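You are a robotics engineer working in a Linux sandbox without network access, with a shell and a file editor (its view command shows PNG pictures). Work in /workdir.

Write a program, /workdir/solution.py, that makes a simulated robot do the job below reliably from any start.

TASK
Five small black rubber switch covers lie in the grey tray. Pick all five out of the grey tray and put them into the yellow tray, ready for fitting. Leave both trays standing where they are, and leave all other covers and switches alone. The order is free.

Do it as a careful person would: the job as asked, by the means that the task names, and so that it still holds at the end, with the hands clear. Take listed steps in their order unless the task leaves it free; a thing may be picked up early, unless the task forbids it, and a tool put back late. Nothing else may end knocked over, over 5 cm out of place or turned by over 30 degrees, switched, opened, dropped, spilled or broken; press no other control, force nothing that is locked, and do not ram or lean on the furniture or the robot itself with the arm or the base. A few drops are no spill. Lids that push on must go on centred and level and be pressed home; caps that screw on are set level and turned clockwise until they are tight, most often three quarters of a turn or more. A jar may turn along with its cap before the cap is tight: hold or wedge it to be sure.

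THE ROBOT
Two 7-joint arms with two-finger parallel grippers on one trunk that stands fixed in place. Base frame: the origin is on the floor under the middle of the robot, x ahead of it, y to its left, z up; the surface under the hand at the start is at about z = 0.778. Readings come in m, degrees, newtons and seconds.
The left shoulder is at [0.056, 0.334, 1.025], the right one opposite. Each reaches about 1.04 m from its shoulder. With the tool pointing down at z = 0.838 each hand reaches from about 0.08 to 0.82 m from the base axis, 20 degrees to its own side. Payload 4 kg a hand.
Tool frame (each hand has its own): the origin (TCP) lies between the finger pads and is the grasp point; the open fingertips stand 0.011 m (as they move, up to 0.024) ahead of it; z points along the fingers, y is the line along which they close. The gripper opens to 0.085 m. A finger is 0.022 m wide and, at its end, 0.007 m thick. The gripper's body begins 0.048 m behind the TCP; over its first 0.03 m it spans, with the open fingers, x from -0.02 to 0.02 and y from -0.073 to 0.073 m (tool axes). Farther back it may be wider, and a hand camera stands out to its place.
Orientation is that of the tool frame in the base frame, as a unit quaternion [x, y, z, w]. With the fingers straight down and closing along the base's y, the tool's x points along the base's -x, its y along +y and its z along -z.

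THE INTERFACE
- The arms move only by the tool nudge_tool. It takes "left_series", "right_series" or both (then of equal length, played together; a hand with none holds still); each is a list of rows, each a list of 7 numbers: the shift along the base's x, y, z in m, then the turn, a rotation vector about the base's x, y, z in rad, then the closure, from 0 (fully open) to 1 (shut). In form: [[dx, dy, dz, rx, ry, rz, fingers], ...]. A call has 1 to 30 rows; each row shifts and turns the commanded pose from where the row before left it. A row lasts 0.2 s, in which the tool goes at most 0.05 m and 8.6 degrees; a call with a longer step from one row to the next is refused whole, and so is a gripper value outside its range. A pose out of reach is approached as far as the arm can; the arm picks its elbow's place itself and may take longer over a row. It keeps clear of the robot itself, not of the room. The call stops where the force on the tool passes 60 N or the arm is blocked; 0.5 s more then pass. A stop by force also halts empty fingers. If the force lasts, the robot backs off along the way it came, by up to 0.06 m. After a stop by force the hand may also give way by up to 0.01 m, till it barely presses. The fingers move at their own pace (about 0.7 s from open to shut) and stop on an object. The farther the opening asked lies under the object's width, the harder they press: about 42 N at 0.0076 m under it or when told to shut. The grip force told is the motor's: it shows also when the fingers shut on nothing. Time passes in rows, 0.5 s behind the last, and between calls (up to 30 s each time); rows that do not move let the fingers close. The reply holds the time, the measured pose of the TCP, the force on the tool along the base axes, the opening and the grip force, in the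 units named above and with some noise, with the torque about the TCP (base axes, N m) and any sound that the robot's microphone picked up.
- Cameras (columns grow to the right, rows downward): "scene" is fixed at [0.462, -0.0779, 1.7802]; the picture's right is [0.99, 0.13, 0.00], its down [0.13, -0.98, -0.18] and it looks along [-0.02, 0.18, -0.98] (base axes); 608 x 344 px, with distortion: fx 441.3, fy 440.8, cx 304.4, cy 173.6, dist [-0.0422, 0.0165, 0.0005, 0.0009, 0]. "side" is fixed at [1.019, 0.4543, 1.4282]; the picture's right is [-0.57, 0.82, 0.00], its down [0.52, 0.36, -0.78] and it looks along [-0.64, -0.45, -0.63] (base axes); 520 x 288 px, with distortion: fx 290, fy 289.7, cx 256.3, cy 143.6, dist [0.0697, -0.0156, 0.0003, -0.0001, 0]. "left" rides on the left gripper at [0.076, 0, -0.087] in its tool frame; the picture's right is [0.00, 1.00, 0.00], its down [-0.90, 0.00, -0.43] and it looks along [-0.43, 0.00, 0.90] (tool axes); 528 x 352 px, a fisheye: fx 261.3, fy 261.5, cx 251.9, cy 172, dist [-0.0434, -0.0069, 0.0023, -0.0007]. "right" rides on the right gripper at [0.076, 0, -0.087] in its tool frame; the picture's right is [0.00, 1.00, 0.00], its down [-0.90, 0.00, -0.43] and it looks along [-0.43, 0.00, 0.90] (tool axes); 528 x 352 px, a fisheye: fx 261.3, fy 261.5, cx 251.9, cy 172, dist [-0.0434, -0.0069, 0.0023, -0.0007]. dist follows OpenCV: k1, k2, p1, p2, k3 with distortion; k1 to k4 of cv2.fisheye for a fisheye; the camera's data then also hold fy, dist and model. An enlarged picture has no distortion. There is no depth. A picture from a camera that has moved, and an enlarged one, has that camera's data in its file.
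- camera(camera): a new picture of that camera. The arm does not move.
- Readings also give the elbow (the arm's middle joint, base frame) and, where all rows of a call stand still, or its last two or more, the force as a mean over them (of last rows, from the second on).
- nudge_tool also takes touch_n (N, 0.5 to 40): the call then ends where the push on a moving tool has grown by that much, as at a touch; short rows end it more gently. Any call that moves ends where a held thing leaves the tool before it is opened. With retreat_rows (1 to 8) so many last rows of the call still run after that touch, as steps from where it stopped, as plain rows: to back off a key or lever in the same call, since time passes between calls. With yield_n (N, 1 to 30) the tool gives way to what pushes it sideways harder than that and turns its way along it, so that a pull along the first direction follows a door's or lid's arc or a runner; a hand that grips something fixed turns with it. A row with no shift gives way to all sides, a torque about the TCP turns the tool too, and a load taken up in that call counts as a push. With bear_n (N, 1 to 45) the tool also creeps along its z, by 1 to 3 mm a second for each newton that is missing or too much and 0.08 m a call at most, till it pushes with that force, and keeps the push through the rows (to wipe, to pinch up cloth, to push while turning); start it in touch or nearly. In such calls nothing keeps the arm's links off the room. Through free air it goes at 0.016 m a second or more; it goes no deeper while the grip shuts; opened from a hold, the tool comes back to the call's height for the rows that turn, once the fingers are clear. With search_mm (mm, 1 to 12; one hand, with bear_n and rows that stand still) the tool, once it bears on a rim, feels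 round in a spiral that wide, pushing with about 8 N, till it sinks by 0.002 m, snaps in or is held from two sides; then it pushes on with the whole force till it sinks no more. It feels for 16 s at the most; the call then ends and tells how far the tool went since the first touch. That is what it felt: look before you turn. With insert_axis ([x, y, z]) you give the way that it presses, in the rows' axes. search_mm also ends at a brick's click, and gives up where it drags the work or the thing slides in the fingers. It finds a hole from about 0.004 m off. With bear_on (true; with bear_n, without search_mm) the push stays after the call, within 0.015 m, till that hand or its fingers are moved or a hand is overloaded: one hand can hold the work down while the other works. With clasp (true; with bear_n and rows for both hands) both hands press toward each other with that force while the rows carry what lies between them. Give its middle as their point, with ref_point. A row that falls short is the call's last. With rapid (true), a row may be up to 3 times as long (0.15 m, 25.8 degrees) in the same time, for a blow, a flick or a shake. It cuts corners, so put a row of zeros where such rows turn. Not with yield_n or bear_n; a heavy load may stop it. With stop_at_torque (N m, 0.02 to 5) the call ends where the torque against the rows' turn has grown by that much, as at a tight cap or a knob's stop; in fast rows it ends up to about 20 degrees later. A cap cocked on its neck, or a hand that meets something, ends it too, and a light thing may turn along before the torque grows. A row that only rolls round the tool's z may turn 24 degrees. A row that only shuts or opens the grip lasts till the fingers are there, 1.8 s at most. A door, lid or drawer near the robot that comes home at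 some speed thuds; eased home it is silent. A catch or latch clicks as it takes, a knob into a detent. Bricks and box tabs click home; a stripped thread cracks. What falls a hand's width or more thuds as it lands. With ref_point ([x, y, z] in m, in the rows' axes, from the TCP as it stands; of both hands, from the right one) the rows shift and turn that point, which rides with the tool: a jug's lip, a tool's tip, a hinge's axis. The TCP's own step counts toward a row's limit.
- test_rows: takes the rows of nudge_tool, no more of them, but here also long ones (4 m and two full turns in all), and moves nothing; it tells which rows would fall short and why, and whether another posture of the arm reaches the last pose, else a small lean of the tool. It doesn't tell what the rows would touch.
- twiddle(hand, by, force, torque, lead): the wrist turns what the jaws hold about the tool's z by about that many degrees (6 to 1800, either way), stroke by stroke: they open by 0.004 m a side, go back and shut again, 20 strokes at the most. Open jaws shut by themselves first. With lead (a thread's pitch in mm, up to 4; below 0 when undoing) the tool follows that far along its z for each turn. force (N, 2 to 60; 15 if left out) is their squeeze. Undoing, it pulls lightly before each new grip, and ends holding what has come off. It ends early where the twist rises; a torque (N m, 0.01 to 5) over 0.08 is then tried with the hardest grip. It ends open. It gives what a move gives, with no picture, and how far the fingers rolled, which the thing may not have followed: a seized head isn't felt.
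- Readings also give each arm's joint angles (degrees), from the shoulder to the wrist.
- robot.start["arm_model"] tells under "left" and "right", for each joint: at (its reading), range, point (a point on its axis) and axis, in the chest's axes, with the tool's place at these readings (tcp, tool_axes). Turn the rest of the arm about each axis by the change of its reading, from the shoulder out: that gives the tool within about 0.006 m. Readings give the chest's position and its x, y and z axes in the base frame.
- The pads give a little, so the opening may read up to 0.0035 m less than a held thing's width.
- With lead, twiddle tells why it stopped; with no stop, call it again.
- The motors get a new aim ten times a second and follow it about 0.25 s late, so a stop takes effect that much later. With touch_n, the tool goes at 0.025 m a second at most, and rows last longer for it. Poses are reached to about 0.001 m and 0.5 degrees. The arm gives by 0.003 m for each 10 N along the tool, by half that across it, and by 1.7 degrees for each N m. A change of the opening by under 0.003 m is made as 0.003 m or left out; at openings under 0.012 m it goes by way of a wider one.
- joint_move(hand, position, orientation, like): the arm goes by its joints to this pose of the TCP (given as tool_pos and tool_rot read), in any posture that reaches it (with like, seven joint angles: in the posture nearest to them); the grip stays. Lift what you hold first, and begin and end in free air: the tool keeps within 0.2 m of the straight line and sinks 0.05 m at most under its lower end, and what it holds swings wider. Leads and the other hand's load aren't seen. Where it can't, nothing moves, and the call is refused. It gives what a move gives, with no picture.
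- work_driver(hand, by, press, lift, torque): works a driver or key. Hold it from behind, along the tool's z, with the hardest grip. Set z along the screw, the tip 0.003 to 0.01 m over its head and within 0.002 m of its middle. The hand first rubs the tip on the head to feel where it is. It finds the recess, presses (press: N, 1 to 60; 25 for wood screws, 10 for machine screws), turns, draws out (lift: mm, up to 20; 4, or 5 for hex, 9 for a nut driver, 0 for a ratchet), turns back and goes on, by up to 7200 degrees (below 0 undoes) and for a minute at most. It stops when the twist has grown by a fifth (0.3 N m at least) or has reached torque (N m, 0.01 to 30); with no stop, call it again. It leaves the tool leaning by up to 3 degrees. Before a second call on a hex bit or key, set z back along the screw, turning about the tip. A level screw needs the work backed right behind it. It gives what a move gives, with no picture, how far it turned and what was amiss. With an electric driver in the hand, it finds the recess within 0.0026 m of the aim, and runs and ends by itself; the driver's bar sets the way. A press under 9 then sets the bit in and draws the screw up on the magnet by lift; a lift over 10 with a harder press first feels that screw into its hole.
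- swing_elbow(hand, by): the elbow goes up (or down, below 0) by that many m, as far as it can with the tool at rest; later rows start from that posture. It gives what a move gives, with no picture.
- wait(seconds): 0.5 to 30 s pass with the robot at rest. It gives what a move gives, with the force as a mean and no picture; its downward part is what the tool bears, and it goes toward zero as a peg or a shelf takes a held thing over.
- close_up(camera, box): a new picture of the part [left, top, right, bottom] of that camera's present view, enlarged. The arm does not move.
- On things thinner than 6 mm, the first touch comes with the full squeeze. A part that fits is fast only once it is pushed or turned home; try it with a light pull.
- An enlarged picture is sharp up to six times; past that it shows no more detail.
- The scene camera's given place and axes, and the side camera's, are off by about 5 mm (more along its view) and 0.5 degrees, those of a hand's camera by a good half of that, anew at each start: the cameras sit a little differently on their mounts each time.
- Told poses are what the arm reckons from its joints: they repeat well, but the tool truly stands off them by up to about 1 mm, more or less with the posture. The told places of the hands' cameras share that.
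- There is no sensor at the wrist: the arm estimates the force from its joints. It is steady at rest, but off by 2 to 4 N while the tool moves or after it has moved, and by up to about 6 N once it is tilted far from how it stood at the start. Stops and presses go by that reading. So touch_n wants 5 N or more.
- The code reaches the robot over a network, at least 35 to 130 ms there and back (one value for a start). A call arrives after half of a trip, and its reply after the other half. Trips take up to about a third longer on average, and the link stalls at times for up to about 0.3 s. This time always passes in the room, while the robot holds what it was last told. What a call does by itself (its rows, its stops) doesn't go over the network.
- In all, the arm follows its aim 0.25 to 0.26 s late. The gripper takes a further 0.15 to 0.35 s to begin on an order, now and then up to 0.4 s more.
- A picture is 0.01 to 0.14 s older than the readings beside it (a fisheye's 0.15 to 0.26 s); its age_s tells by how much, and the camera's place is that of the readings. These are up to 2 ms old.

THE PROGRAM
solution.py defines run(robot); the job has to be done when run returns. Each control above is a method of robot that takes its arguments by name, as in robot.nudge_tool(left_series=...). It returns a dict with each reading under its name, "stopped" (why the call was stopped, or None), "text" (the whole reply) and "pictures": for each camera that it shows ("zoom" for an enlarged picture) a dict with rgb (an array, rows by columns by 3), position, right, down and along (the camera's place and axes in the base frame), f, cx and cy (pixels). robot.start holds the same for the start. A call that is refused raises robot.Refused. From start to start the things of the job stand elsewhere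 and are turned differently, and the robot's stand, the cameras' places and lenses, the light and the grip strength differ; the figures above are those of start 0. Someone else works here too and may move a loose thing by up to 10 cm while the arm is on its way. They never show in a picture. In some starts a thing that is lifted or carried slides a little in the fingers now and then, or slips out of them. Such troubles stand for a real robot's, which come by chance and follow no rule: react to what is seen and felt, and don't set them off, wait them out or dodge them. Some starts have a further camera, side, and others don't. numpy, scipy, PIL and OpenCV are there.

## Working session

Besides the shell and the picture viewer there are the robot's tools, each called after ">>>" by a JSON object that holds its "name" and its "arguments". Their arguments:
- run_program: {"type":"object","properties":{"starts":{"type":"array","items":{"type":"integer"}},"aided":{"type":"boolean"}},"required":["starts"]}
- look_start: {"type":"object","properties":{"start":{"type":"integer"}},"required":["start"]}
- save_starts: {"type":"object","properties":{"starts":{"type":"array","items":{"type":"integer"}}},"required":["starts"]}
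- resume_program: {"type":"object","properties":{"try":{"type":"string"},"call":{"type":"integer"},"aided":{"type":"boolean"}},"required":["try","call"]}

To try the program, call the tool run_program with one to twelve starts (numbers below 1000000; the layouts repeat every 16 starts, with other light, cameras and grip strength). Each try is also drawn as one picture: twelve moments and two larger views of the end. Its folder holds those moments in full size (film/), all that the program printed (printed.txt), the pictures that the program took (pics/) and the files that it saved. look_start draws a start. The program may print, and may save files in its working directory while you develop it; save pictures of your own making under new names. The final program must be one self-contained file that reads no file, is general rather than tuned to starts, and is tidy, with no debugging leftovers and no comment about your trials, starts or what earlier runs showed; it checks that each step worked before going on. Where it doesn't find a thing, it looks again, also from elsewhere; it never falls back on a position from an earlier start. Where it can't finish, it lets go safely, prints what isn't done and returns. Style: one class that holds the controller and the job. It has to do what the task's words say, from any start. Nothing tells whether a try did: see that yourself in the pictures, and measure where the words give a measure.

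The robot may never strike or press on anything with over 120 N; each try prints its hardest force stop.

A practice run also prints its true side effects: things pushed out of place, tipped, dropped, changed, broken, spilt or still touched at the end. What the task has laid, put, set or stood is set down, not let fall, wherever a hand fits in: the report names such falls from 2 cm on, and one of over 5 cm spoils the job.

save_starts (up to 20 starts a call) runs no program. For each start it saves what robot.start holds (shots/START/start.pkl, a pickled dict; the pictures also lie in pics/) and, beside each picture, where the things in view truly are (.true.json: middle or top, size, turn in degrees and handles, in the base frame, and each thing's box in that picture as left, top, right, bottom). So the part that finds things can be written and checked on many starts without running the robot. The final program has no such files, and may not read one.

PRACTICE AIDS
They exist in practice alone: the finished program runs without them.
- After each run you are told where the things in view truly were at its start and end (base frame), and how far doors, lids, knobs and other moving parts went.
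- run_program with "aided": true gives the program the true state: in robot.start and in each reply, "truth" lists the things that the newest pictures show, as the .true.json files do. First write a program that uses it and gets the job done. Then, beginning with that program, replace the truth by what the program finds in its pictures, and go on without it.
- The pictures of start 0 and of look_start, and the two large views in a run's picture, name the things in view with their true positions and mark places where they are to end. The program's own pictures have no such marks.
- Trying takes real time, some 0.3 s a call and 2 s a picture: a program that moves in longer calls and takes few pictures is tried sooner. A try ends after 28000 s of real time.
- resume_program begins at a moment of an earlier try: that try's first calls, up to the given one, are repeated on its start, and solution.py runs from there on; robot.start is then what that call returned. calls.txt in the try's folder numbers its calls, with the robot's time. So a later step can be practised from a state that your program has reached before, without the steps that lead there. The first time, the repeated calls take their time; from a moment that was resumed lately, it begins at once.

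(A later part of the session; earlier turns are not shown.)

```bash
cd /workdir && sed -n 520,1030p solution.py
```

```text
                            height=height, deep=height == TIP_GAP, cost=cost + 0.01 * play)
            for at, turn, size, cost, height in ways for play in (0.014, 0.007, 0.022) if size + play < FULL_OPENING]


def rake_options(cover, tray):
    """Ways to put one finger down between the cover and a wall of the tray, and the other beyond that wall."""
    inside = tray_at(cover.xy, [tray]) is not None
    body = from_frame(cover, body_points(cover)[:, :2])
    for side in (0, 90, 180, 270):
        depth, length = np.roll(TRAY_HALF, side // 90)
        for along in np.linspace(-1, 1, 21) * (length - 0.022):
            wall = SimpleNamespace(xy=from_frame(tray, turned(np.array([depth - TRAY_WALL * inside, along]), side)),
                                   yaw=tray.yaw + side + 180 * inside)
            ahead, aside = in_frame(wall, body).T
            gap = ahead[np.abs(aside) < 0.008].min(initial=1)
            if -0.008 < gap < 0.018:
                yield SimpleNamespace(cover=cover, at=in_frame(cover, wall.xy - RAKE_OPENING / 2 * unit(wall.yaw)),
                                      turn=wall.yaw + 90 - cover.yaw, width=RAKE_OPENING, opening=RAKE_OPENING,
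                                      height=0.0035, away=unit(wall.yaw),
                                      merit=min(gap, 0.009) - 0.1 * abs(aside.mean()))


class CoverJob:
    def __init__(self, robot):
        self.robot = robot
        self.readings = robot.start
        self.hand = "left"
        self.opening = FULL_OPENING
        self.camera_offset = np.zeros(3)
        self.camera_trust = 0.78
        self.trays = {}
        self.contents = {"grey": [], "yellow": []}
        self.first_views = []  # pictures of what lay round the two trays before anything was touched
        self.seats = []        # where covers were set down, in the yellow tray's frame
        self.leads = []        # where a cover was last known outside the two trays
        self.misses = []       # where and how a grip has failed
        self.doubts = []       # where a quick check has failed and a full look was taken

    # The arm

    def reading(self, name):
        return np.array(self.readings[f"{self.hand}_{name}"])

    def holding(self):
        return self.opening == 0 and self.reading("gripper_width") > 0.005

    def bearing(self, xy):
        x, y = np.moveaxis(xy[..., :2] - SHOULDERS[self.hand][:2], -1, 0)
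        return np.degrees(np.arctan2(y, x))

    def wrist_turn(self, xy, yaw):
        """How far the last joint is from the middle of its range when the tool has this yaw."""
        return (yaw - self.bearing(xy)) % 360 - 180

    def overreach(self, xy, yaw, lean):
        """How far the arm falls short of holding the tool over this place."""
        wrist = at_height(xy, HOVER_Z) - orientation(yaw, lean).apply([0, 0, WRIST_TO_TCP])
        return np.maximum(distance(wrist, SHOULDERS[self.hand]) - ARM_LENGTH, 0)

    def move(self, tcp=None, yaw=None, lean=None, opening=None, step=0.04, touch=False):
        """Move in a straight line and settle there. False if the arm was stopped or fell short."""
        here, rotation = self.reading("tool_pos"), Rotation.from_quat(self.reading("tool_rot"))
        _, across, along = rotation.as_matrix().T
        present_yaw = np.degrees(np.arctan2(-across[0], across[1]))
        present = np.array([present_yaw, np.degrees(np.arcsin(along[:2] @ unit(present_yaw)))])
        tcp = here if tcp is None else tcp
        goal = present.copy() if yaw is None else np.array([yaw, lean], float)
        for angles, place in ((present, here), (goal, tcp)):
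            angles[0] = self.bearing(place) + self.wrist_turn(place, angles[0]) + 180
        self.opening = self.opening if opening is None else opening
        closure = 1 - min(self.opening / FULL_OPENING, 1)

        count = int(max(distance(tcp, here) / step, distance(goal, present) / 7.5)) + 1
        path = [rotation] + [orientation(*angles) for angles in np.linspace(present, goal, count + 1)[1:]]
        rows = [[*(tcp - here) / count, *(b * a.inv()).as_rotvec(), closure] for a, b in zip(path, path[1:])]
        rows = np.array(rows + 2 * [[0] * 6 + [closure]]).tolist()
        guard = {"touch_n": TOUCH_FORCE} if touch else {}
        for first in range(0, len(rows), 30):
            self.readings = self.robot.nudge_tool(**{f"{self.hand}_series": rows[first:first + 30]}, **guard)
            if self.readings["stopped"]:
                return False
        return distance(self.reading("tool_pos"), tcp) < 0.003

    def move_to_height(self, z, **how):
        return self.move(at_height(self.reading("tool_pos")[:2], z), **how)

    def set_fingers(self, opening):
        self.opening = opening
        row = [0] * 6 + [1 - min(float(opening) / FULL_OPENING, 1)]
        self.readings = self.robot.nudge_tool(**{f"{self.hand}_series": [row] * 3})

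    def rise(self):
        if self.reading("tool_pos")[2] < HOVER_Z:
            self.move_to_height(HOVER_Z, step=0.02)

    def unfold(self):
        """Bring both arms out of the scene camera's view, in the posture that the job is done in."""
        for hand in ("right", "left"):
            self.hand = hand
            try:
                self.readings = self.robot.joint_move(hand=hand, position=PARKED[hand].tolist(), like=POSTURES[hand],
                                                      orientation=orientation(180, 0).as_quat().tolist())
            except self.robot.Refused:
                self.move(PARKED[hand])

    def park(self):
        self.rise()
        self.move_to_height(max(self.reading("tool_pos")[2], HOVER_Z + 0.1))
        self.move(PARKED[self.hand], 180, 0, FULL_OPENING)

    # Looking

    def fixed_picture(self, camera):
        return read_picture(self.robot.camera(camera=camera), camera)

    def hand_picture(self, box=None, held=None):
        """The hand camera's picture from its true place, with the fingers and a held cover blanked out."""
        if box is None:
            pic = self.fixed_picture(self.hand)
        else:
            pic = read_picture(self.robot.close_up(camera=self.hand, box=box), "zoom")
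        if box is not None and self.opening == FULL_OPENING and self.camera_trust < 0.85:
            offset, trust = camera_offset(pic)
            if trust > self.camera_trust:
                self.camera_offset, self.camera_trust = offset, trust
        tcp, axes = tool_in_picture(pic)
        pic.position = pic.position + axes @ self.camera_offset
        solids = finger_solids(self.reading("gripper_width"))
        if held is not None:
            corners = grid(*[(-half, half) for half in held.cover.half], (-0.005, BOOT_HEIGHT))
            solids.append(orientation(held.turn, held.lean).inv().apply(corners - grip_tcp(held)))
        blank_out(pic, [tcp + corners @ axes.T for corners in solids])
        return pic

    def look_down(self, xy, yaw=None):
        """A picture from straight above: a close one squared up with yaw or, without yaw, a wide one."""
        outward = self.bearing(xy) + 180
        if yaw is None:
            yaw, lean, height, box = outward, -18, 0.3, None
        else:
            yaw, lean, height, box = nearest_yaw(yaw, outward, 90), -12, 0.2, [122, 0, 382, 260]
        self.rise()
        self.move(at_height(xy, RIM_Z + height) - orientation(yaw, lean).apply(CAMERA_AT), yaw, lean, FULL_OPENING)
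        return self.hand_picture(box)

    def wide_views(self):
        for camera in ("scene", "side"):
            if camera in self.robot.start["pictures"]:
                self.park()
                yield self.fixed_picture(camera)
        for offset in ([0, 0], [-0.1, 0.25], [-0.1, -0.2]):
            yield self.look_down(WORK_CENTRE + offset)

    def locate(self, colour, pictures=()):
        """Spot a tray anywhere on the bench and make sure of it from above. Gives that last picture."""
        for wide in itertools.chain(pictures, self.wide_views()):
            for guess in spot_trays(wide, colour, WORK_CENTRE, 0.5, 0.45)[:2]:
                pic = self.look_down(guess.xy)
                for spotted in spot_trays(pic, colour, guess.xy, 0.25, 0.5)[:1]:
                    tray = fit_tray(pic, colour, spotted)
                    tray.yaw = nearest_yaw(tray.yaw, self.trays.get(colour, tray).yaw, 180)
                    self.trays[colour] = tray
                    return pic
        raise RuntimeError(f"the {colour} tray was not found")

    def survey(self):
        """Choose the hand, find the trays and note what else lies near them."""
        scene = self.fixed_picture("scene")
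        places = np.array([WORK_CENTRE] + [tray.xy for colour in ("grey", "yellow")
                                           for tray in spot_trays(scene, colour, WORK_CENTRE, 0.5, 0.45)[:1]])
        self.hand = min(SHOULDERS, key=lambda hand: distance(places, SHOULDERS[hand][:2]).max())
        for tray in spot_trays(scene, "green", WORK_CENTRE, 0.5, 0.7)[:1]:
            self.trays["green"] = tray
        self.first_views = [scene] + [self.locate(colour, [scene]) for colour in ("grey", "yellow")]
        for pic in self.first_views:
            blank_out(pic, [tray_solid(self.trays[colour]) for colour in ("grey", "yellow")])

    def inspect(self, colour):
        """Measure a tray anew, wherever it stands by now, and list the covers in it."""
        for share in (0.85, 0.7, 0.55, 0.55):
            last = self.trays[colour]
            pic = self.look_down(last.xy, last.yaw)
            tray = find_tray(pic, colour, last, share)
            if tray is None:
                self.locate(colour)
                continue
            self.trays[colour] = tray
            if distance(tray.xy, last.xy) < 0.015:
                things = find_black_things(pic, tray.xy, 0.11, self.trays.values())
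                self.contents[colour] = [thing for thing in things if tray_at(thing.xy, [tray])]
                return self.contents[colour]
        raise RuntimeError(f"the {colour} tray could not be measured")

    def is_stray(self, pic, thing):
        """Whether a black thing is shaped like a cover, lies on the bench and wasn't there from the beginning."""
        earlier = [shades(view, rubber_image(view), thing, [0.02, 0.014]) for view in self.first_views]
        return (0.015 < thing.half[0] < 0.032 and thing.half[1] < 0.018
                and ring_lightness(pic, lightness(pic), thing.xy, [0.035], BENCH_Z) > -0.8
                and all(np.mean(shade < -1.0) < 0.1 for shade in earlier))

    def strays_near(self, xy):
        """The covers of the job that lie loose round a place, the nearest first, and all black things there."""
        pic, green = self.look_down(xy, self.bearing(xy)), self.trays.get("green")
        if green and distance(green.xy, xy) < 0.25:
            found = find_tray(pic, "green", green, 0.75)
            if found and distance(found.xy, green.xy) < 0.12:
                self.trays["green"] = found
        things = [thing for thing in find_black_things(pic, pic.position[:2], 0.12, self.trays.values())
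                  if not tray_at(thing.xy, (self.trays["grey"], self.trays["yellow"]))]
        strays = [thing for thing in things if self.is_stray(pic, thing)]
        return sorted(strays, key=lambda stray: distance(stray.xy, xy)), things

    def search(self):
        """Look for a cover that is in neither tray, first where one was lost, then all round."""
        centres = self.leads[::-1] + [self.trays[colour].xy for colour in ("grey", "yellow")]
        visited = []
        for place in centres[:-2] + [xy + 0.13 * unit(yaw) for xy in centres for yaw in range(0, 360, 60)]:
            if distance(place, 0) < 0.28 or any(distance(place, xy) < 0.06 for xy in visited):
                continue
            visited.append(place)
            strays, things = self.strays_near(place)
            if strays and distance(strays[0].xy, place) > 0.02:
                place = strays[0].xy
                strays, things = self.strays_near(place)
            if strays and distance(strays[0].xy, place) < 0.02:
                self.leads.append(strays[0].xy)
                return strays[:1], things
        return [], []

    def first_doubt(self, xy):
        """A quick check has failed. That calls for a full look, unless one has already found nothing amiss."""
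        first = all(distance(xy, earlier) > 0.004 for earlier in self.doubts)
        self.doubts.append(xy)
        return first

    def still_there(self, cover):
        if not cover.upright:
            return True
        pic = self.hand_picture([152, 100, 352, 300])
        fit = fit_cover(pic, rubber_image(pic), cover.xy, cover.yaw, cover.floor)
        same = fit.score > 0.3 and distance(fit.xy, cover.xy) < 0.004 and abs(fit.yaw - cover.yaw) < 10
        return same or not self.first_doubt(cover.xy)

    # Choosing what to do

    def gap(self, poses, points, cover, things):
        home = tray_at(cover.xy, self.trays.values())
        return clearance(poses, points, cover.floor, home, self.trays.values(), things)

    def within_reach(self, grips):
        """Those of the grips that the arm can take, each turned and leant to suit it."""
        for grip in grips:
            xy, yaw = from_frame(grip.cover, grip.at), grip.cover.yaw
            if abs(self.wrist_turn(xy, yaw + grip.turn)) > 90:
                grip.turn += 180
            grip.lean = next((lean for lean in LEANS if not self.overreach(xy, yaw + grip.turn, lean)), None)
            if grip.lean is not None:
                if grip.height < KNOB_FOOT:
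                    grip.height += FINGER_PROFILE[0, 2] * np.sin(np.radians(abs(grip.lean)))
                yield grip

    def note_miss(self, grip):
        self.misses.append((from_frame(grip.cover, grip.at), grip.width, grip.opening))

    def miss_cost(self, grip):
        xy = from_frame(grip.cover, grip.at)
        return 0.005 * sum(distance(place, xy) < 0.008 and abs(width - grip.width) < 0.008
                           and opening > grip.opening - 0.003 for place, width, opening in self.misses)

    def rated_grips(self, cover, things):
        """The grips that have room between the walls and things, the best first."""
        grips = []
        for grip in self.within_reach(grip_options(cover)):
            gap = self.gap(pose_of(cover)[None], grip_points(grip, grip.opening), cover, things)[0]
            lean_cost = 0.0003 * abs(grip.lean) * (grip.height < KNOB_FOOT)
            grip.merit = min(gap, 0.006) - grip.cost - lean_cost - self.miss_cost(grip)
            if gap > -0.001:
                grips.append(grip)
        return sorted(grips, key=lambda grip: -grip.merit)

    def rated_rakes(self, cover, things):
        others = [thing for thing in things if thing is not cover]
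        for tray in self.trays.values():
            rest = [other for other in self.trays.values() if other is not tray]
            for rake in self.within_reach(rake_options(cover, tray)):
                gap = clearance(pose_of(cover)[None], grip_points(rake, rake.opening), cover.floor, None, rest, others)
                rake.merit += min(gap[0] - 0.003, 0) - self.miss_cost(rake)
                yield rake

    def open_place(self, grip, things):
        """A pose near by, on a free way, where a deep grip has room. None if there is no such pose."""
        cover = grip.cover
        others = [thing for thing in things if thing is not cover]
        shifts = grid(span(0.07, 0.005), span(0.07, 0.005), [0])
        poses = pose_of(cover) + shifts
        deep = grip_options(cover)[0]
        room = self.gap(poses, np.vstack([grip_points(deep, deep.opening), body_points(cover)]), cover, others)
        merit = np.minimum(room, 0.006) - 0.03 * distance(shifts, 0) - 0.3 * self.overreach(poses[:, :2], 0, 0)
        moving = np.vstack([grip_points(grip, grip.width + RELEASE_PLAY), body_points(cover)])
        for k in np.argsort(-merit)[:60]:
            if room[k] > 0.004 and distance(shifts[k], 0) > 0.004:
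                gaps = self.gap(np.linspace(pose_of(cover), poses[k], 9), moving, cover, others)
                if gaps.min() > min(gaps[0], 0.003) - 0.001:
                    return poses[k]
        return None

    def plan(self, covers, things, may_shift, may_dare):
        """The next step as (action, grip, place): the surest one that brings any of the covers on.

        Without may_dare, None is given rather than a step that might leave a cover worse off.
        """
        rated = [grips for grips in (self.rated_grips(cover, things) for cover in covers) if grips]
        every = sorted(itertools.chain(*rated), key=lambda grip: -grip.merit - 0.002 * grip.deep)
        for grip in every:
            if grip.deep and grip.merit > GOOD_MERIT:
                return "carry", grip, None
        for grip in sorted((grips[0] for grips in rated if may_shift), key=lambda grip: -grip.merit):
            place = self.open_place(grip, things) if grip.merit > -0.002 else None
            if place is not None:
                return "shift", grip, place
        if not may_dare:
            return None
        rakes = [rake for cover in covers for rake in self.rated_rakes(cover, things)]
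        if rakes and not (every and every[0].merit > 0):
            return "rake", max(rakes, key=lambda rake: rake.merit), None
        if not every:
            raise RuntimeError("a cover lies where the fingers can't get at it")
        return "carry", every[0], None

    def free_spots(self, grip):
        """Poses for the held cover in the yellow tray's frame, the best first."""
        tray = self.trays["yellow"]
        places = np.vstack([SLOTS, grid(span(0.06, 0.01), span(0.036, 0.009))])
        spots = np.array([[*xy, yaw] for xy in places for yaw in (90, 270, 0, 180)])
        poses = np.column_stack([from_frame(tray, spots[:, :2]), tray.yaw + spots[:, 2]])
        points = np.vstack([grip_points(grip, grip.width + RELEASE_PLAY), body_points(grip.cover)])
        others = [cover for cover in self.contents["yellow"] if cover is not grip.cover]
        room = clearance(poses, points, TRAY_FLOOR_Z, tray, [tray], others)
        turn = np.abs(self.wrist_turn(poses[:, :2], poses[:, 2] + grip.turn))
        rank = np.minimum(np.arange(len(spots)) // 4, 2 * len(SLOTS))
        slot = (rank < len(SLOTS)) & (spots[:, 2] % 180 == 90)
        merit = np.minimum(room, 0.003) + slot * (0.0025 - 0.0002 * rank) - 1e-6 * turn - (turn > 140)
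        return spots[np.argsort(-merit)]

    # Handling a cover

    def tool_pose(self, grip, pose, z):
        """Where the tool is when the cover has this pose and its underside is at z."""
        offset = grip_tcp(grip)
        return at_height(pose[:2] + turned(offset[:2], pose[2]), z + offset[2]), pose[2] + grip.turn, grip.lean

    def take(self, grip):
        cover = grip.cover
        tcp, yaw, lean = self.tool_pose(grip, pose_of(cover), cover.floor)
        arrived = self.move(at_height(tcp[:2], HOVER_Z), yaw, lean, grip.opening)
        if arrived and not self.still_there(cover):
            return False
        if arrived and self.move(tcp, yaw, lean, step=0.005, touch=True):
            self.set_fingers(0)
            if self.holding() and self.reading("gripper_width") < grip.width + 0.004:
                return True
            self.set_fingers(grip.opening)
        self.note_miss(grip)
        return False

    def carry(self, grip, pose, z, step=0.03, touch=False):
        """Move the held cover. False if it was lost, or met something on the way."""
        tcp, yaw, lean = self.tool_pose(grip, pose, z)
        for _ in range(2):
            arrived = self.move(tcp, yaw, lean, step=step, touch=touch)
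            if not self.holding():
                self.leads.append(self.reading("tool_pos")[:2])
                return False
            if arrived or touch:
                return arrived
        raise RuntimeError("the arm was held up with a cover in its hand")

    def set_down(self, grip, pose, floor, sag):
        """Lower the held cover on to the floor and let go. False if it was lost or met something higher."""
        if not self.carry(grip, pose, floor + sag + 0.009, step=0.005, touch=True):
            return False
        self.move(*self.tool_pose(grip, pose, floor + RELEASE_GAP), step=0.002, touch=True)
        self.set_fingers(grip.width + RELEASE_PLAY)
        return True

    def shift(self, grip, place):
        """Move the held cover to a place near by, a little above the floor, and let go."""
        cover = grip.cover
        for pose, gap in ((pose_of(cover), SHIFT_GAP), (place, SHIFT_GAP), (place, RELEASE_GAP)):
            if not self.carry(grip, pose, cover.floor + gap, step=0.004, touch=True):
                break
        self.set_fingers(grip.width + RELEASE_PLAY)

    def rake(self, grip):
        """Feel down along the wall with one open finger and sweep the cover away from it, stroke by stroke."""
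        def pose(off_wall, z):
            return self.tool_pose(grip, pose_of(grip.cover) + [*off_wall * grip.away, 0], z)

        self.note_miss(grip)
        if not self.move(*pose(0.004, CARRY_Z + HEADROOM), grip.opening):
            return
        for height, off_wall in ((TUMBLED_HEIGHT, -0.001), (0, 0.005), (0, 0.011), (0, 0.017)):
            (x, y, z), _, _ = pose(off_wall, grip.cover.floor + height)
            if not self.move_to_height(z, step=0.003, touch=True):
                z = self.reading("tool_pos")[2] + 0.0015
                self.move_to_height(z)
            self.move(np.array([x, y, z]), step=0.003, touch=True)

    def yellow_tray_stands(self, grip):
        """Check, with the cover in hand above it, that the tray is where it was measured."""
        last = self.trays["yellow"]
        tray = find_tray(self.hand_picture(held=grip), "yellow", last, 0.5)
        same = tray and distance(tray.xy, last.xy) < 0.01 and abs(tray.yaw - last.yaw) < 6
        return same or not self.first_doubt(last.xy)

    def deliver(self, grip):
        """Carry the held cover just over the rims into the yellow tray, or else back to where it lay."""
        origin, tray = pose_of(grip.cover), self.trays["yellow"]
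        if not self.carry(grip, origin, CARRY_Z, step=0.015):
            return False
        # A cover that isn't held flat by its plate may hang low, and a tumbled one may stand higher than a rim.
        flat = grip.deep and grip.cover.upright and abs(self.reading("gripper_width") - grip.width) < 0.003
        sag = 0 if flat else SAG
        z = CARRY_Z + max(sag, HEADROOM * any(not cover.upright for cover in sum(self.contents.values(), [])))
        if z > CARRY_Z and not self.carry(grip, origin, z, step=0.015):
            return False
        blocked = []
        for _ in range(3):
            spot = next(s for s in self.free_spots(grip) if all(distance(s[:2], xy) > 0.02 for xy in blocked))
            entry, place = (np.array([*from_frame(tray, share * spot[:2]), tray.yaw + spot[2]]) for share in (0.4, 1))
            if not self.carry(grip, entry, z):
                return False
            if not self.yellow_tray_stands(grip):
                break
            if (self.carry(grip, place, TRAY_FLOOR_Z + TUMBLED_HEIGHT + 0.002 + sag, step=0.005, touch=True)
                    and self.set_down(grip, place, TRAY_FLOOR_Z, sag)):
                return True
            if not self.holding():
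                return False
            blocked.append(spot[:2])
            self.move_to_height(self.tool_pose(grip, place, z)[0][2], step=0.015)
        if self.carry(grip, origin, z) and not self.set_down(grip, origin, grip.cover.floor, sag):
            self.set_fingers(grip.width + RELEASE_PLAY)
        return False

    # The job

    def next_step(self, may_shift):
        """Plan for a cover that fell into the yellow tray, one in the grey tray or one lost on the way."""
        yellow = self.trays["yellow"]
        fallen = [cover for cover in self.contents["yellow"]
                  if all(distance(in_frame(yellow, cover.xy), seat) > 0.018 for seat in self.seats)]
        step = self.plan(fallen, self.contents["yellow"], may_shift, may_dare=False)
        if step:
            return step
        covers = things = self.inspect("grey")
        if not covers and len(self.inspect("yellow")) < COVER_COUNT:
            covers, things = self.search()
        return self.plan(covers, things, may_shift, may_dare=True) if covers else None

    def work(self):
        self.unfold()
        self.survey()
        self.inspect("grey")
        self.inspect("yellow")
        shifts = 0
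        for _ in range(MAX_ROUNDS):
            step = self.next_step(may_shift=shifts < 3)
            if step is None:
                return
            action, grip, place = step
            touches_yellow, seated = tray_at(grip.cover.xy, [self.trays["yellow"]]), False
            if action == "rake":
                self.rake(grip)
                shifts = 0
            elif self.take(grip):
                if action == "shift":
                    self.shift(grip, place)
                    shifts += 1
                else:
                    touches_yellow, seated, shifts = True, self.deliver(grip), 0
            if touches_yellow:
                covers = self.inspect("yellow")
                if seated:
                    self.seats = [in_frame(self.trays["yellow"], cover.xy) for cover in covers]
        raise RuntimeError("too many attempts have failed")

    def finish(self):
        """Set down whatever is still held, and take the hand away."""
        if self.holding():
            self.move_to_height(BENCH_Z + tip_ahead(COVER_HALF[1] * 2), step=0.003, touch=True)
            self.set_fingers(self.reading("gripper_width") + RELEASE_PLAY)
        self.park()

    def run(self):
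        try:
            self.work()
        except (RuntimeError, self.robot.Refused) as error:
            print(f"Stopped: {error}.")
        self.finish()
        placed_count = len(self.contents["yellow"])
        if placed_count < COVER_COUNT:
            print(f"Not done: only {placed_count} of {COVER_COUNT} covers were seen in the yellow tray.")
        else:
            print(f"Done: all {COVER_COUNT} covers lie in the yellow tray.")


def run(robot):
    CoverJob(robot).run()
```

>>> {"name": "run_program", "arguments": {"starts": [400,401,402,403,404,405,406,407]}}

```text
start 400: the program ran to its end; ended at 266 s after 141 calls; force stops 0; side effects: none; picture: runs/033_start400/film.png
truly, at the start (base frame, m): new rubber cover middle [0.726, 0.103, 0.79], turned -133.0 degrees; yellow rework tray middle [0.396, -0.003, 0.8], turned 50.0 degrees; new rubber cover middle [0.741, 0.156, 0.79], turned -135.0 degrees; new rubber cover middle [0.682, 0.091, 0.79], turned -133.0 degrees; new rubber cover middle [0.778, 0.119, 0.79], turned -135.0 degrees; new rubber cover middle [0.72, 0.049, 0.79], turned -135.0 degrees; green OK tray middle [0.718, -0.102, 0.802], turned -135.0 degrees; parts scale tare button middle [0.632, -0.314, 0.799], slid to -0.0 (shut 0.0, open 0.002); grey counting tray middle [0.735, 0.113, 0.8], turned -135.0 degrees
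truly, at the end (base frame, m): new rubber cover middle [0.348, -0.018, 0.79], turned 140.0 degrees; yellow rework tray middle [0.396, -0.003, 0.8], turned 50.0 degrees; new rubber cover middle [0.429, -0.003, 0.79], turned 140.0 degrees; new rubber cover middle [0.402, -0.036, 0.79], turned 140.0 degrees; new rubber cover middle [0.401, 0.047, 0.79], turned 140.0 degrees; new rubber cover middle [0.374, 0.014, 0.79], turned 140.0 degrees; parts scale tare button middle [0.632, -0.314, 0.799], slid to -0.0 (shut 0.0, open 0.002)
truly, parts that move: parts scale tare button slides from 0 (shut) to 2 (open) mm: -0 at the start, -0 to -0 on the way, -0 at the end; count reset button slides from 0 (shut) to 4 (open) mm: -0 at the start, -0 to -0 on the way, -0 at the end; start button slides from 0 (shut) to 4 (open) mm: -0 at the start, -0 to -0 on the way, -0 at the end; tester's air valve turns from 0 (shut) to 90 (open) degrees: 90 at the start, 90 to 90 on the way, 90 at the end; tester's power switch turns from 0 (shut) to 90 (open) degrees: 90 at the start, 90 to 90 on the way, 90 at the end; cover's boot slides from 0 (shut) to 4 (open) mm: 0 at the start, 0 to 0.2 on the way, 0 at the end
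Done: all 5 covers lie in the yellow tray.

start 401: the program ran to its end; ended at 269 s after 141 calls; force stops 0; side effects: none; picture: runs/033_start401/film.png
truly, at the start (base frame, m): new rubber cover middle [0.656, 0.032, 0.79], turned -133.0 degrees; yellow rework tray middle [0.416, 0.007, 0.8], turned -116.0 degrees; new rubber cover middle [0.671, 0.085, 0.79], turned -135.0 degrees; new rubber cover middle [0.612, 0.02, 0.79], turned -133.0 degrees; new rubber cover middle [0.707, 0.048, 0.79], turned -135.0 degrees; new rubber cover middle [0.649, -0.022, 0.79], turned -135.0 degrees; green OK tray middle [0.647, -0.173, 0.802], turned -135.0 degrees; parts scale tare button middle [0.561, -0.385, 0.799], slid to -0.0 (shut 0.0, open 0.002); cover's boot middle [0.621, 0.03, 0.8], slid to 0.0 (shut 0.0, open 0.004); cover's boot middle [0.665, 0.042, 0.8], slid to 0.0 (shut 0.0, open 0.004); grey counting tray middle [0.665, 0.042, 0.8], turned -135.0 degrees; cover's boot middle [0.659, -0.012, 0.8], slid to 0.0 (shut 0.0, open 0.004)
truly, at the end (base frame, m): new rubber cover middle [0.373, -0.018, 0.79], turned 154.0 degrees; yellow rework tray middle [0.416, 0.007, 0.8], turned -116.0 degrees; new rubber cover middle [0.45, 0.014, 0.79], turned 155.0 degrees; new rubber cover middle [0.431, -0.023, 0.79], turned 154.0 degrees; new rubber cover middle [0.41, 0.058, 0.79], turned 154.0 degrees; new rubber cover middle [0.392, 0.019, 0.79], turned 154.0 degrees; parts scale tare button middle [0.561, -0.385, 0.799], slid to -0.0 (shut 0.0, open 0.002); parts scale middle [0.661, -0.407, 0.789], turned -135.0 degrees
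truly, parts that move: parts scale tare button slides from 0 (shut) to 2 (open) mm: -0 at the start, -0 to -0 on the way, -0 at the end; cover's boot slides from 0 (shut) to 4 (open) mm: 0 at the start, 0 to 0 on the way, 0 at the end
Done: all 5 covers lie in the yellow tray.

start 402: the program ran to its end; ended at 269 s after 141 calls; force stops 0; side effects: none; picture: runs/033_start402/film.png
truly, at the start (base frame, m): new rubber cover middle [0.691, 0.068, 0.79], turned -133.0 degrees; yellow rework tray middle [0.361, -0.088, 0.8], turned -168.0 degrees; new rubber cover middle [0.706, 0.121, 0.79], turned -135.0 degrees; new rubber cover middle [0.647, 0.055, 0.79], turned -133.0 degrees; new rubber cover middle [0.743, 0.084, 0.79], turned -135.0 degrees; new rubber cover middle [0.684, 0.013, 0.79], turned -135.0 degrees; green OK tray middle [0.682, -0.138, 0.802], turned -135.0 degrees; parts scale tare button middle [0.597, -0.349, 0.799], slid to -0.0 (shut 0.0, open 0.002); grey counting tray middle [0.7, 0.078, 0.8], turned -135.0 degrees; tester's air valve middle [0.85, -0.221, 0.968], turned to 90.0 degrees (shut 0.0, open 90.0)
truly, at the end (base frame, m): new rubber cover middle [0.314, -0.071, 0.79], turned 102.0 degrees; yellow rework tray middle [0.361, -0.088, 0.8], turned -168.0 degrees; new rubber cover middle [0.387, -0.11, 0.79], turned 102.0 degrees; new rubber cover middle [0.347, -0.12, 0.79], turned 102.0 degrees; new rubber cover middle [0.395, -0.052, 0.79], turned 103.0 degrees; new rubber cover middle [0.355, -0.062, 0.79], turned 103.0 degrees; parts scale tare button middle [0.597, -0.349, 0.799], slid to -0.0 (shut 0.0, open 0.002); cover's boot middle [0.35, -0.133, 0.8], slid to 0.0 (shut 0.0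, open 0.004); cover's boot middle [0.39, -0.124, 0.8], slid to 0.0 (shut 0.0, open 0.004)
truly, parts that move: parts scale tare button slides from 0 (shut) to 2 (open) mm: -0 at the start, -0 to -0 on the way, -0 at the end; tester's air valve turns from 0 (shut) to 90 (open) degrees: 90 at the start, 90 to 90 on the way, 90 at the end; count reset button slides from 0 (shut) to 4 (open) mm: -0 at the start, -0 to -0 on the way, -0 at the end; start button slides from 0 (shut) to 4 (open) mm: -0 at the start, -0 to -0 on the way, -0 at the end; tester's power switch turns from 0 (shut) to 90 (open) degrees: 90 at the start, 90 to 90 on the way, 90 at the end; cover's boot slides from 0 (shut) to 4 (open) mm: 0 at the start, 0 to 0 on the way, 0 at the end
Done: all 5 covers lie in the yellow tray.

start 403: the program ran to its end; ended at 287 s after 141 calls; force stops 0; side effects: none; picture: runs/033_start403/film.png
truly, at the start (base frame, m): new rubber cover middle [0.691, 0.068, 0.79], turned -133.0 degrees; yellow rework tray middle [0.438, -0.089, 0.8], turned -36.0 degrees; new rubber cover middle [0.706, 0.121, 0.79], turned -135.0 degrees; new rubber cover middle [0.647, 0.055, 0.79], turned -133.0 degrees; new rubber cover middle [0.743, 0.084, 0.79], turned -135.0 degrees; new rubber cover middle [0.684, 0.013, 0.79], turned -135.0 degrees; parts scale tare button middle [0.597, -0.349, 0.799], slid to -0.0 (shut 0.0, open 0.002); green OK tray middle [0.682, -0.138, 0.802], turned -135.0 degrees; tester's air valve middle [0.85, -0.221, 0.968], turned to 90.0 degrees (shut 0.0, open 90.0); parts scale middle [0.697, -0.371, 0.789], turned -135.0 degrees; count reset button middle [0.905, -0.177, 0.968], slid to -0.0 (shut 0.0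, open 0.004); grey counting tray middle [0.7, 0.078, 0.8], turned -135.0 degrees
truly, at the end (base frame, m): new rubber cover middle [0.455, -0.136, 0.79], turned 54.0 degrees; yellow rework tray middle [0.438, -0.089, 0.8], turned -36.0 degrees; new rubber cover middle [0.437, -0.055, 0.79], turned 53.0 degrees; new rubber cover middle [0.472, -0.079, 0.79], turned 53.0 degrees; new rubber cover middle [0.387, -0.088, 0.79], turned 54.0 degrees; new rubber cover middle [0.422, -0.112, 0.79], turned 54.0 degrees; parts scale tare button middle [0.597, -0.349, 0.799], slid to -0.0 (shut 0.0, open 0.002); cover's boot middle [0.447, -0.148, 0.8], slid to 0.0 (shut 0.0, open 0.004); cover's boot middle [0.414, -0.123, 0.8], slid to 0.0 (shut 0.0, open 0.004)
truly, parts that move: parts scale tare button slides from 0 (shut) to 2 (open) mm: -0 at the start, -0 to -0 on the way, -0 at the end; tester's air valve turns from 0 (shut) to 90 (open) degrees: 90 at the start, 90 to 90 on the way, 90 at the end; count reset button slides from 0 (shut) to 4 (open) mm: -0 at the start, -0 to -0 on the way, -0 at the end; start button slides from 0 (shut) to 4 (open) mm: -0 at the start, -0 to -0 on the way, -0 at the end; tester's power switch turns from 0 (shut) to 90 (open) degrees: 90 at the start, 90 to 90 on the way, 90 at the end; cover's boot slides from 0 (shut) to 4 (open) mm: 0 at the start, 0 to 0 on the way, 0 at the end
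Done: all 5 covers lie in the yellow tray.

start 404: the program ran to its end; ended at 268 s after 141 calls; force stops 0; side effects: none; picture: runs/033_start404/film.png
truly, at the start (base frame, m): new rubber cover middle [0.691, 0.068, 0.79], turned -133.0 degrees; yellow rework tray middle [0.447, -0.124, 0.8], turned 47.0 degrees; new rubber cover middle [0.706, 0.12, 0.79], turned -135.0 degrees; new rubber cover middle [0.647, 0.055, 0.79], turned -133.0 degrees; new rubber cover middle [0.743, 0.084, 0.79], turned -135.0 degrees; new rubber cover middle [0.684, 0.013, 0.79], turned -135.0 degrees; green OK tray middle [0.682, -0.138, 0.802], turned -135.0 degrees; parts scale tare button middle [0.597, -0.349, 0.799], slid to -0.0 (shut 0.0, open 0.002); grey counting tray middle [0.7, 0.078, 0.8], turned -135.0 degrees; tester's air valve middle [0.85, -0.221, 0.968], turned to 90.0 degrees (shut 0.0, open 90.0); parts scale middle [0.697, -0.371, 0.789], turned -135.0 degrees
truly, at the end (base frame, m): new rubber cover middle [0.399, -0.138, 0.79], turned 137.0 degrees; yellow rework tray middle [0.447, -0.124, 0.8], turned 47.0 degrees; new rubber cover middle [0.452, -0.16, 0.79], turned 137.0 degrees; new rubber cover middle [0.48, -0.129, 0.79], turned 137.0 degrees; new rubber cover middle [0.456, -0.076, 0.79], turned 137.0 degrees; new rubber cover middle [0.428, -0.108, 0.79], turned 137.0 degrees; parts scale tare button middle [0.597, -0.349, 0.799], slid to -0.0 (shut 0.0, open 0.002); cover's boot middle [0.462, -0.169, 0.8], slid to 0.0 (shut 0.0, open 0.004); cover's boot middle [0.409, -0.147, 0.8], slid to 0.0 (shut 0.0, open 0.004)
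truly, parts that move: parts scale tare button slides from 0 (shut) to 2 (open) mm: -0 at the start, -0 to -0 on the way, -0 at the end; tester's air valve turns from 0 (shut) to 90 (open) degrees: 90 at the start, 90 to 90 on the way, 90 at the end; count reset button slides from 0 (shut) to 4 (open) mm: -0 at the start, -0 to -0 on the way, -0 at the end; start button slides from 0 (shut) to 4 (open) mm: -0 at the start, -0 to -0 on the way, -0 at the end; tester's power switch turns from 0 (shut) to 90 (open) degrees: 90 at the start, 90 to 90 on the way, 90 at the end; cover's boot slides from 0 (shut) to 4 (open) mm: 0 at the start, 0 to 0 on the way, 0 at the end
Done: all 5 covers lie in the yellow tray.

start 405: the program ran to its end; ended at 266 s after 141 calls; force stops 0; side effects: none; picture: runs/033_start405/film.png
truly, at the start (base frame, m): new rubber cover middle [0.691, 0.068, 0.79], turned -133.0 degrees; yellow rework tray middle [0.38, -0.105, 0.8], turned -109.0 degrees; new rubber cover middle [0.706, 0.121, 0.79], turned -135.0 degrees; new rubber cover middle [0.647, 0.055, 0.79], turned -133.0 degrees; new rubber cover middle [0.743, 0.084, 0.79], turned -135.0 degrees; new rubber cover middle [0.684, 0.013, 0.79], turned -135.0 degrees; parts scale tare button middle [0.597, -0.349, 0.799], slid to -0.0 (shut 0.0, open 0.002); green OK tray middle [0.682, -0.138, 0.802], turned -135.0 degrees; tester's air valve middle [0.85, -0.221, 0.968], turned to 90.0 degrees (shut 0.0, open 90.0)
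truly, at the end (base frame, m): new rubber cover middle [0.341, -0.137, 0.79], turned 161.0 degrees; yellow rework tray middle [0.38, -0.105, 0.8], turned -109.0 degrees; new rubber cover middle [0.412, -0.096, 0.79], turned 160.0 degrees; new rubber cover middle [0.4, -0.136, 0.79], turned 160.0 degrees; new rubber cover middle [0.369, -0.058, 0.79], turned 160.0 degrees; new rubber cover middle [0.355, -0.097, 0.79], turned 160.0 degrees; parts scale tare button middle [0.597, -0.349, 0.799], slid to -0.0 (shut 0.0, open 0.002); cover's boot middle [0.354, -0.142, 0.8], slid to 0.0 (shut 0.0, open 0.004); cover's boot middle [0.413, -0.141, 0.8], slid to 0.0 (shut 0.0, open 0.004)
truly, parts that move: parts scale tare button slides from 0 (shut) to 2 (open) mm: -0 at the start, -0 to -0 on the way, -0 at the end; tester's air valve turns from 0 (shut) to 90 (open) degrees: 90 at the start, 90 to 90 on the way, 90 at the end; count reset button slides from 0 (shut) to 4 (open) mm: -0 at the start, -0 to -0 on the way, -0 at the end; start button slides from 0 (shut) to 4 (open) mm: -0 at the start, -0 to -0 on the way, -0 at the end; cover's boot slides from 0 (shut) to 4 (open) mm: 0 at the start, 0 to 0 on the way, 0 at the end; tester's power switch turns from 0 (shut) to 90 (open) degrees: 90 at the start, 90 to 90 on the way, 90 at the end
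Done: all 5 covers lie in the yellow tray.

start 406: the program ran to its end; ended at 274 s after 141 calls; force stops 0; side effects: none; picture: runs/033_start406/film.png
truly, at the start (base frame, m): new rubber cover middle [0.656, 0.033, 0.79], turned -133.0 degrees; yellow rework tray middle [0.443, -0.015, 0.8], turned 126.0 degrees; new rubber cover middle [0.67, 0.085, 0.79], turned -135.0 degrees; new rubber cover middle [0.612, 0.02, 0.79], turned -133.0 degrees; new rubber cover middle [0.707, 0.048, 0.79], turned -135.0 degrees; new rubber cover middle [0.649, -0.022, 0.79], turned -135.0 degrees; green OK tray middle [0.647, -0.173, 0.802], turned -135.0 degrees; parts scale tare button middle [0.562, -0.385, 0.799], slid to -0.0 (shut 0.0, open 0.002); cover's boot middle [0.665, 0.043, 0.8], slid to 0.0 (shut 0.0, open 0.004); grey counting tray middle [0.665, 0.043, 0.8], turned -135.0 degrees; tester's air valve middle [0.815, -0.256, 0.968], turned to 90.0 degrees (shut 0.0, open 90.0); cover's boot middle [0.68, 0.095, 0.8], slid to 0.0 (shut 0.0, open 0.004); cover's boot middle [0.717, 0.058, 0.8], slid to 0.0 (shut 0.0, open 0.004); parts scale middle [0.661, -0.406, 0.789], turned -135.0 degrees
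truly, at the end (base frame, m): new rubber cover middle [0.446, -0.067, 0.79], turned -144.0 degrees; yellow rework tray middle [0.443, -0.015, 0.8], turned 126.0 degrees; new rubber cover middle [0.452, 0.015, 0.79], turned -144.0 degrees; new rubber cover middle [0.478, -0.018, 0.79], turned -144.0 degrees; new rubber cover middle [0.397, 0.002, 0.79], turned -145.0 degrees; new rubber cover middle [0.421, -0.034, 0.79], turned -144.0 degrees; parts scale tare button middle [0.562, -0.385, 0.799], slid to -0.0 (shut 0.0, open 0.002); parts scale middle [0.661, -0.406, 0.789], turned -135.0 degrees
truly, parts that move: parts scale tare button slides from 0 (shut) to 2 (open) mm: -0 at the start, -0 to -0 on the way, -0 at the end; cover's boot slides from 0 (shut) to 4 (open) mm: 0 at the start, 0 to 0 on the way, 0 at the end; tester's air valve turns from 0 (shut) to 90 (open) degrees: 90 at the start, 90 to 90 on the way, 90 at the end; count reset button slides from 0 (shut) to 4 (open) mm: -0 at the start, -0 to -0 on the way, -0 at the end
Done: all 5 covers lie in the yellow tray.

start 407: the program ran to its end; ended at 269 s after 141 calls; force stops 0; side effects: none; picture: runs/033_start407/film.png
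truly, at the start (base frame, m): new rubber cover middle [0.691, 0.068, 0.79], turned -133.0 degrees; yellow rework tray middle [0.448, 0.073, 0.8], turned 35.0 degrees; new rubber cover middle [0.706, 0.121, 0.79], turned -135.0 degrees; new rubber cover middle [0.647, 0.055, 0.79], turned -133.0 degrees; new rubber cover middle [0.743, 0.084, 0.79], turned -135.0 degrees; new rubber cover middle [0.684, 0.013, 0.79], turned -135.0 degrees; green OK tray middle [0.682, -0.138, 0.802], turned -135.0 degrees; cover's boot middle [0.656, 0.065, 0.8], slid to 0.0 (shut 0.0, open 0.004); cover's boot middle [0.716, 0.13, 0.8], slid to 0.0 (shut 0.0, open 0.004); parts scale tare button middle [0.597, -0.349, 0.799], slid to -0.0 (shut 0.0, open 0.002); cover's boot middle [0.694, 0.023, 0.8], slid to 0.0 (shut 0.0, open 0.004); cover's boot middle [0.701, 0.078, 0.8], slid to 0.0 (shut 0.0, open 0.004); grey counting tray middle [0.7, 0.078, 0.8], turned -135.0 degrees; tester's air valve middle [0.85, -0.221, 0.968], turned to 90.0 degrees (shut 0.0, open 90.0); cover's boot middle [0.752, 0.093, 0.8], slid to 0.0 (shut 0.0, open 0.004)
truly, at the end (base frame, m): new rubber cover middle [0.397, 0.07, 0.79], turned 125.0 degrees; yellow rework tray middle [0.448, 0.073, 0.8], turned 35.0 degrees; new rubber cover middle [0.48, 0.062, 0.79], turned 125.0 degrees; new rubber cover middle [0.446, 0.038, 0.79], turned 125.0 degrees; new rubber cover middle [0.466, 0.117, 0.79], turned 126.0 degrees; new rubber cover middle [0.431, 0.095, 0.79], turned 125.0 degrees; parts scale tare button middle [0.597, -0.349, 0.799], slid to -0.0 (shut 0.0, open 0.002)
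truly, parts that move: cover's boot slides from 0 (shut) to 4 (open) mm: 0 at the start, 0 to 0.1 on the way, 0 at the end; parts scale tare button slides from 0 (shut) to 2 (open) mm: -0 at the start, -0 to -0 on the way, -0 at the end; tester's air valve turns from 0 (shut) to 90 (open) degrees: 90 at the start, 90 to 90 on the way, 90 at the end
Done: all 5 covers lie in the yellow tray.
```

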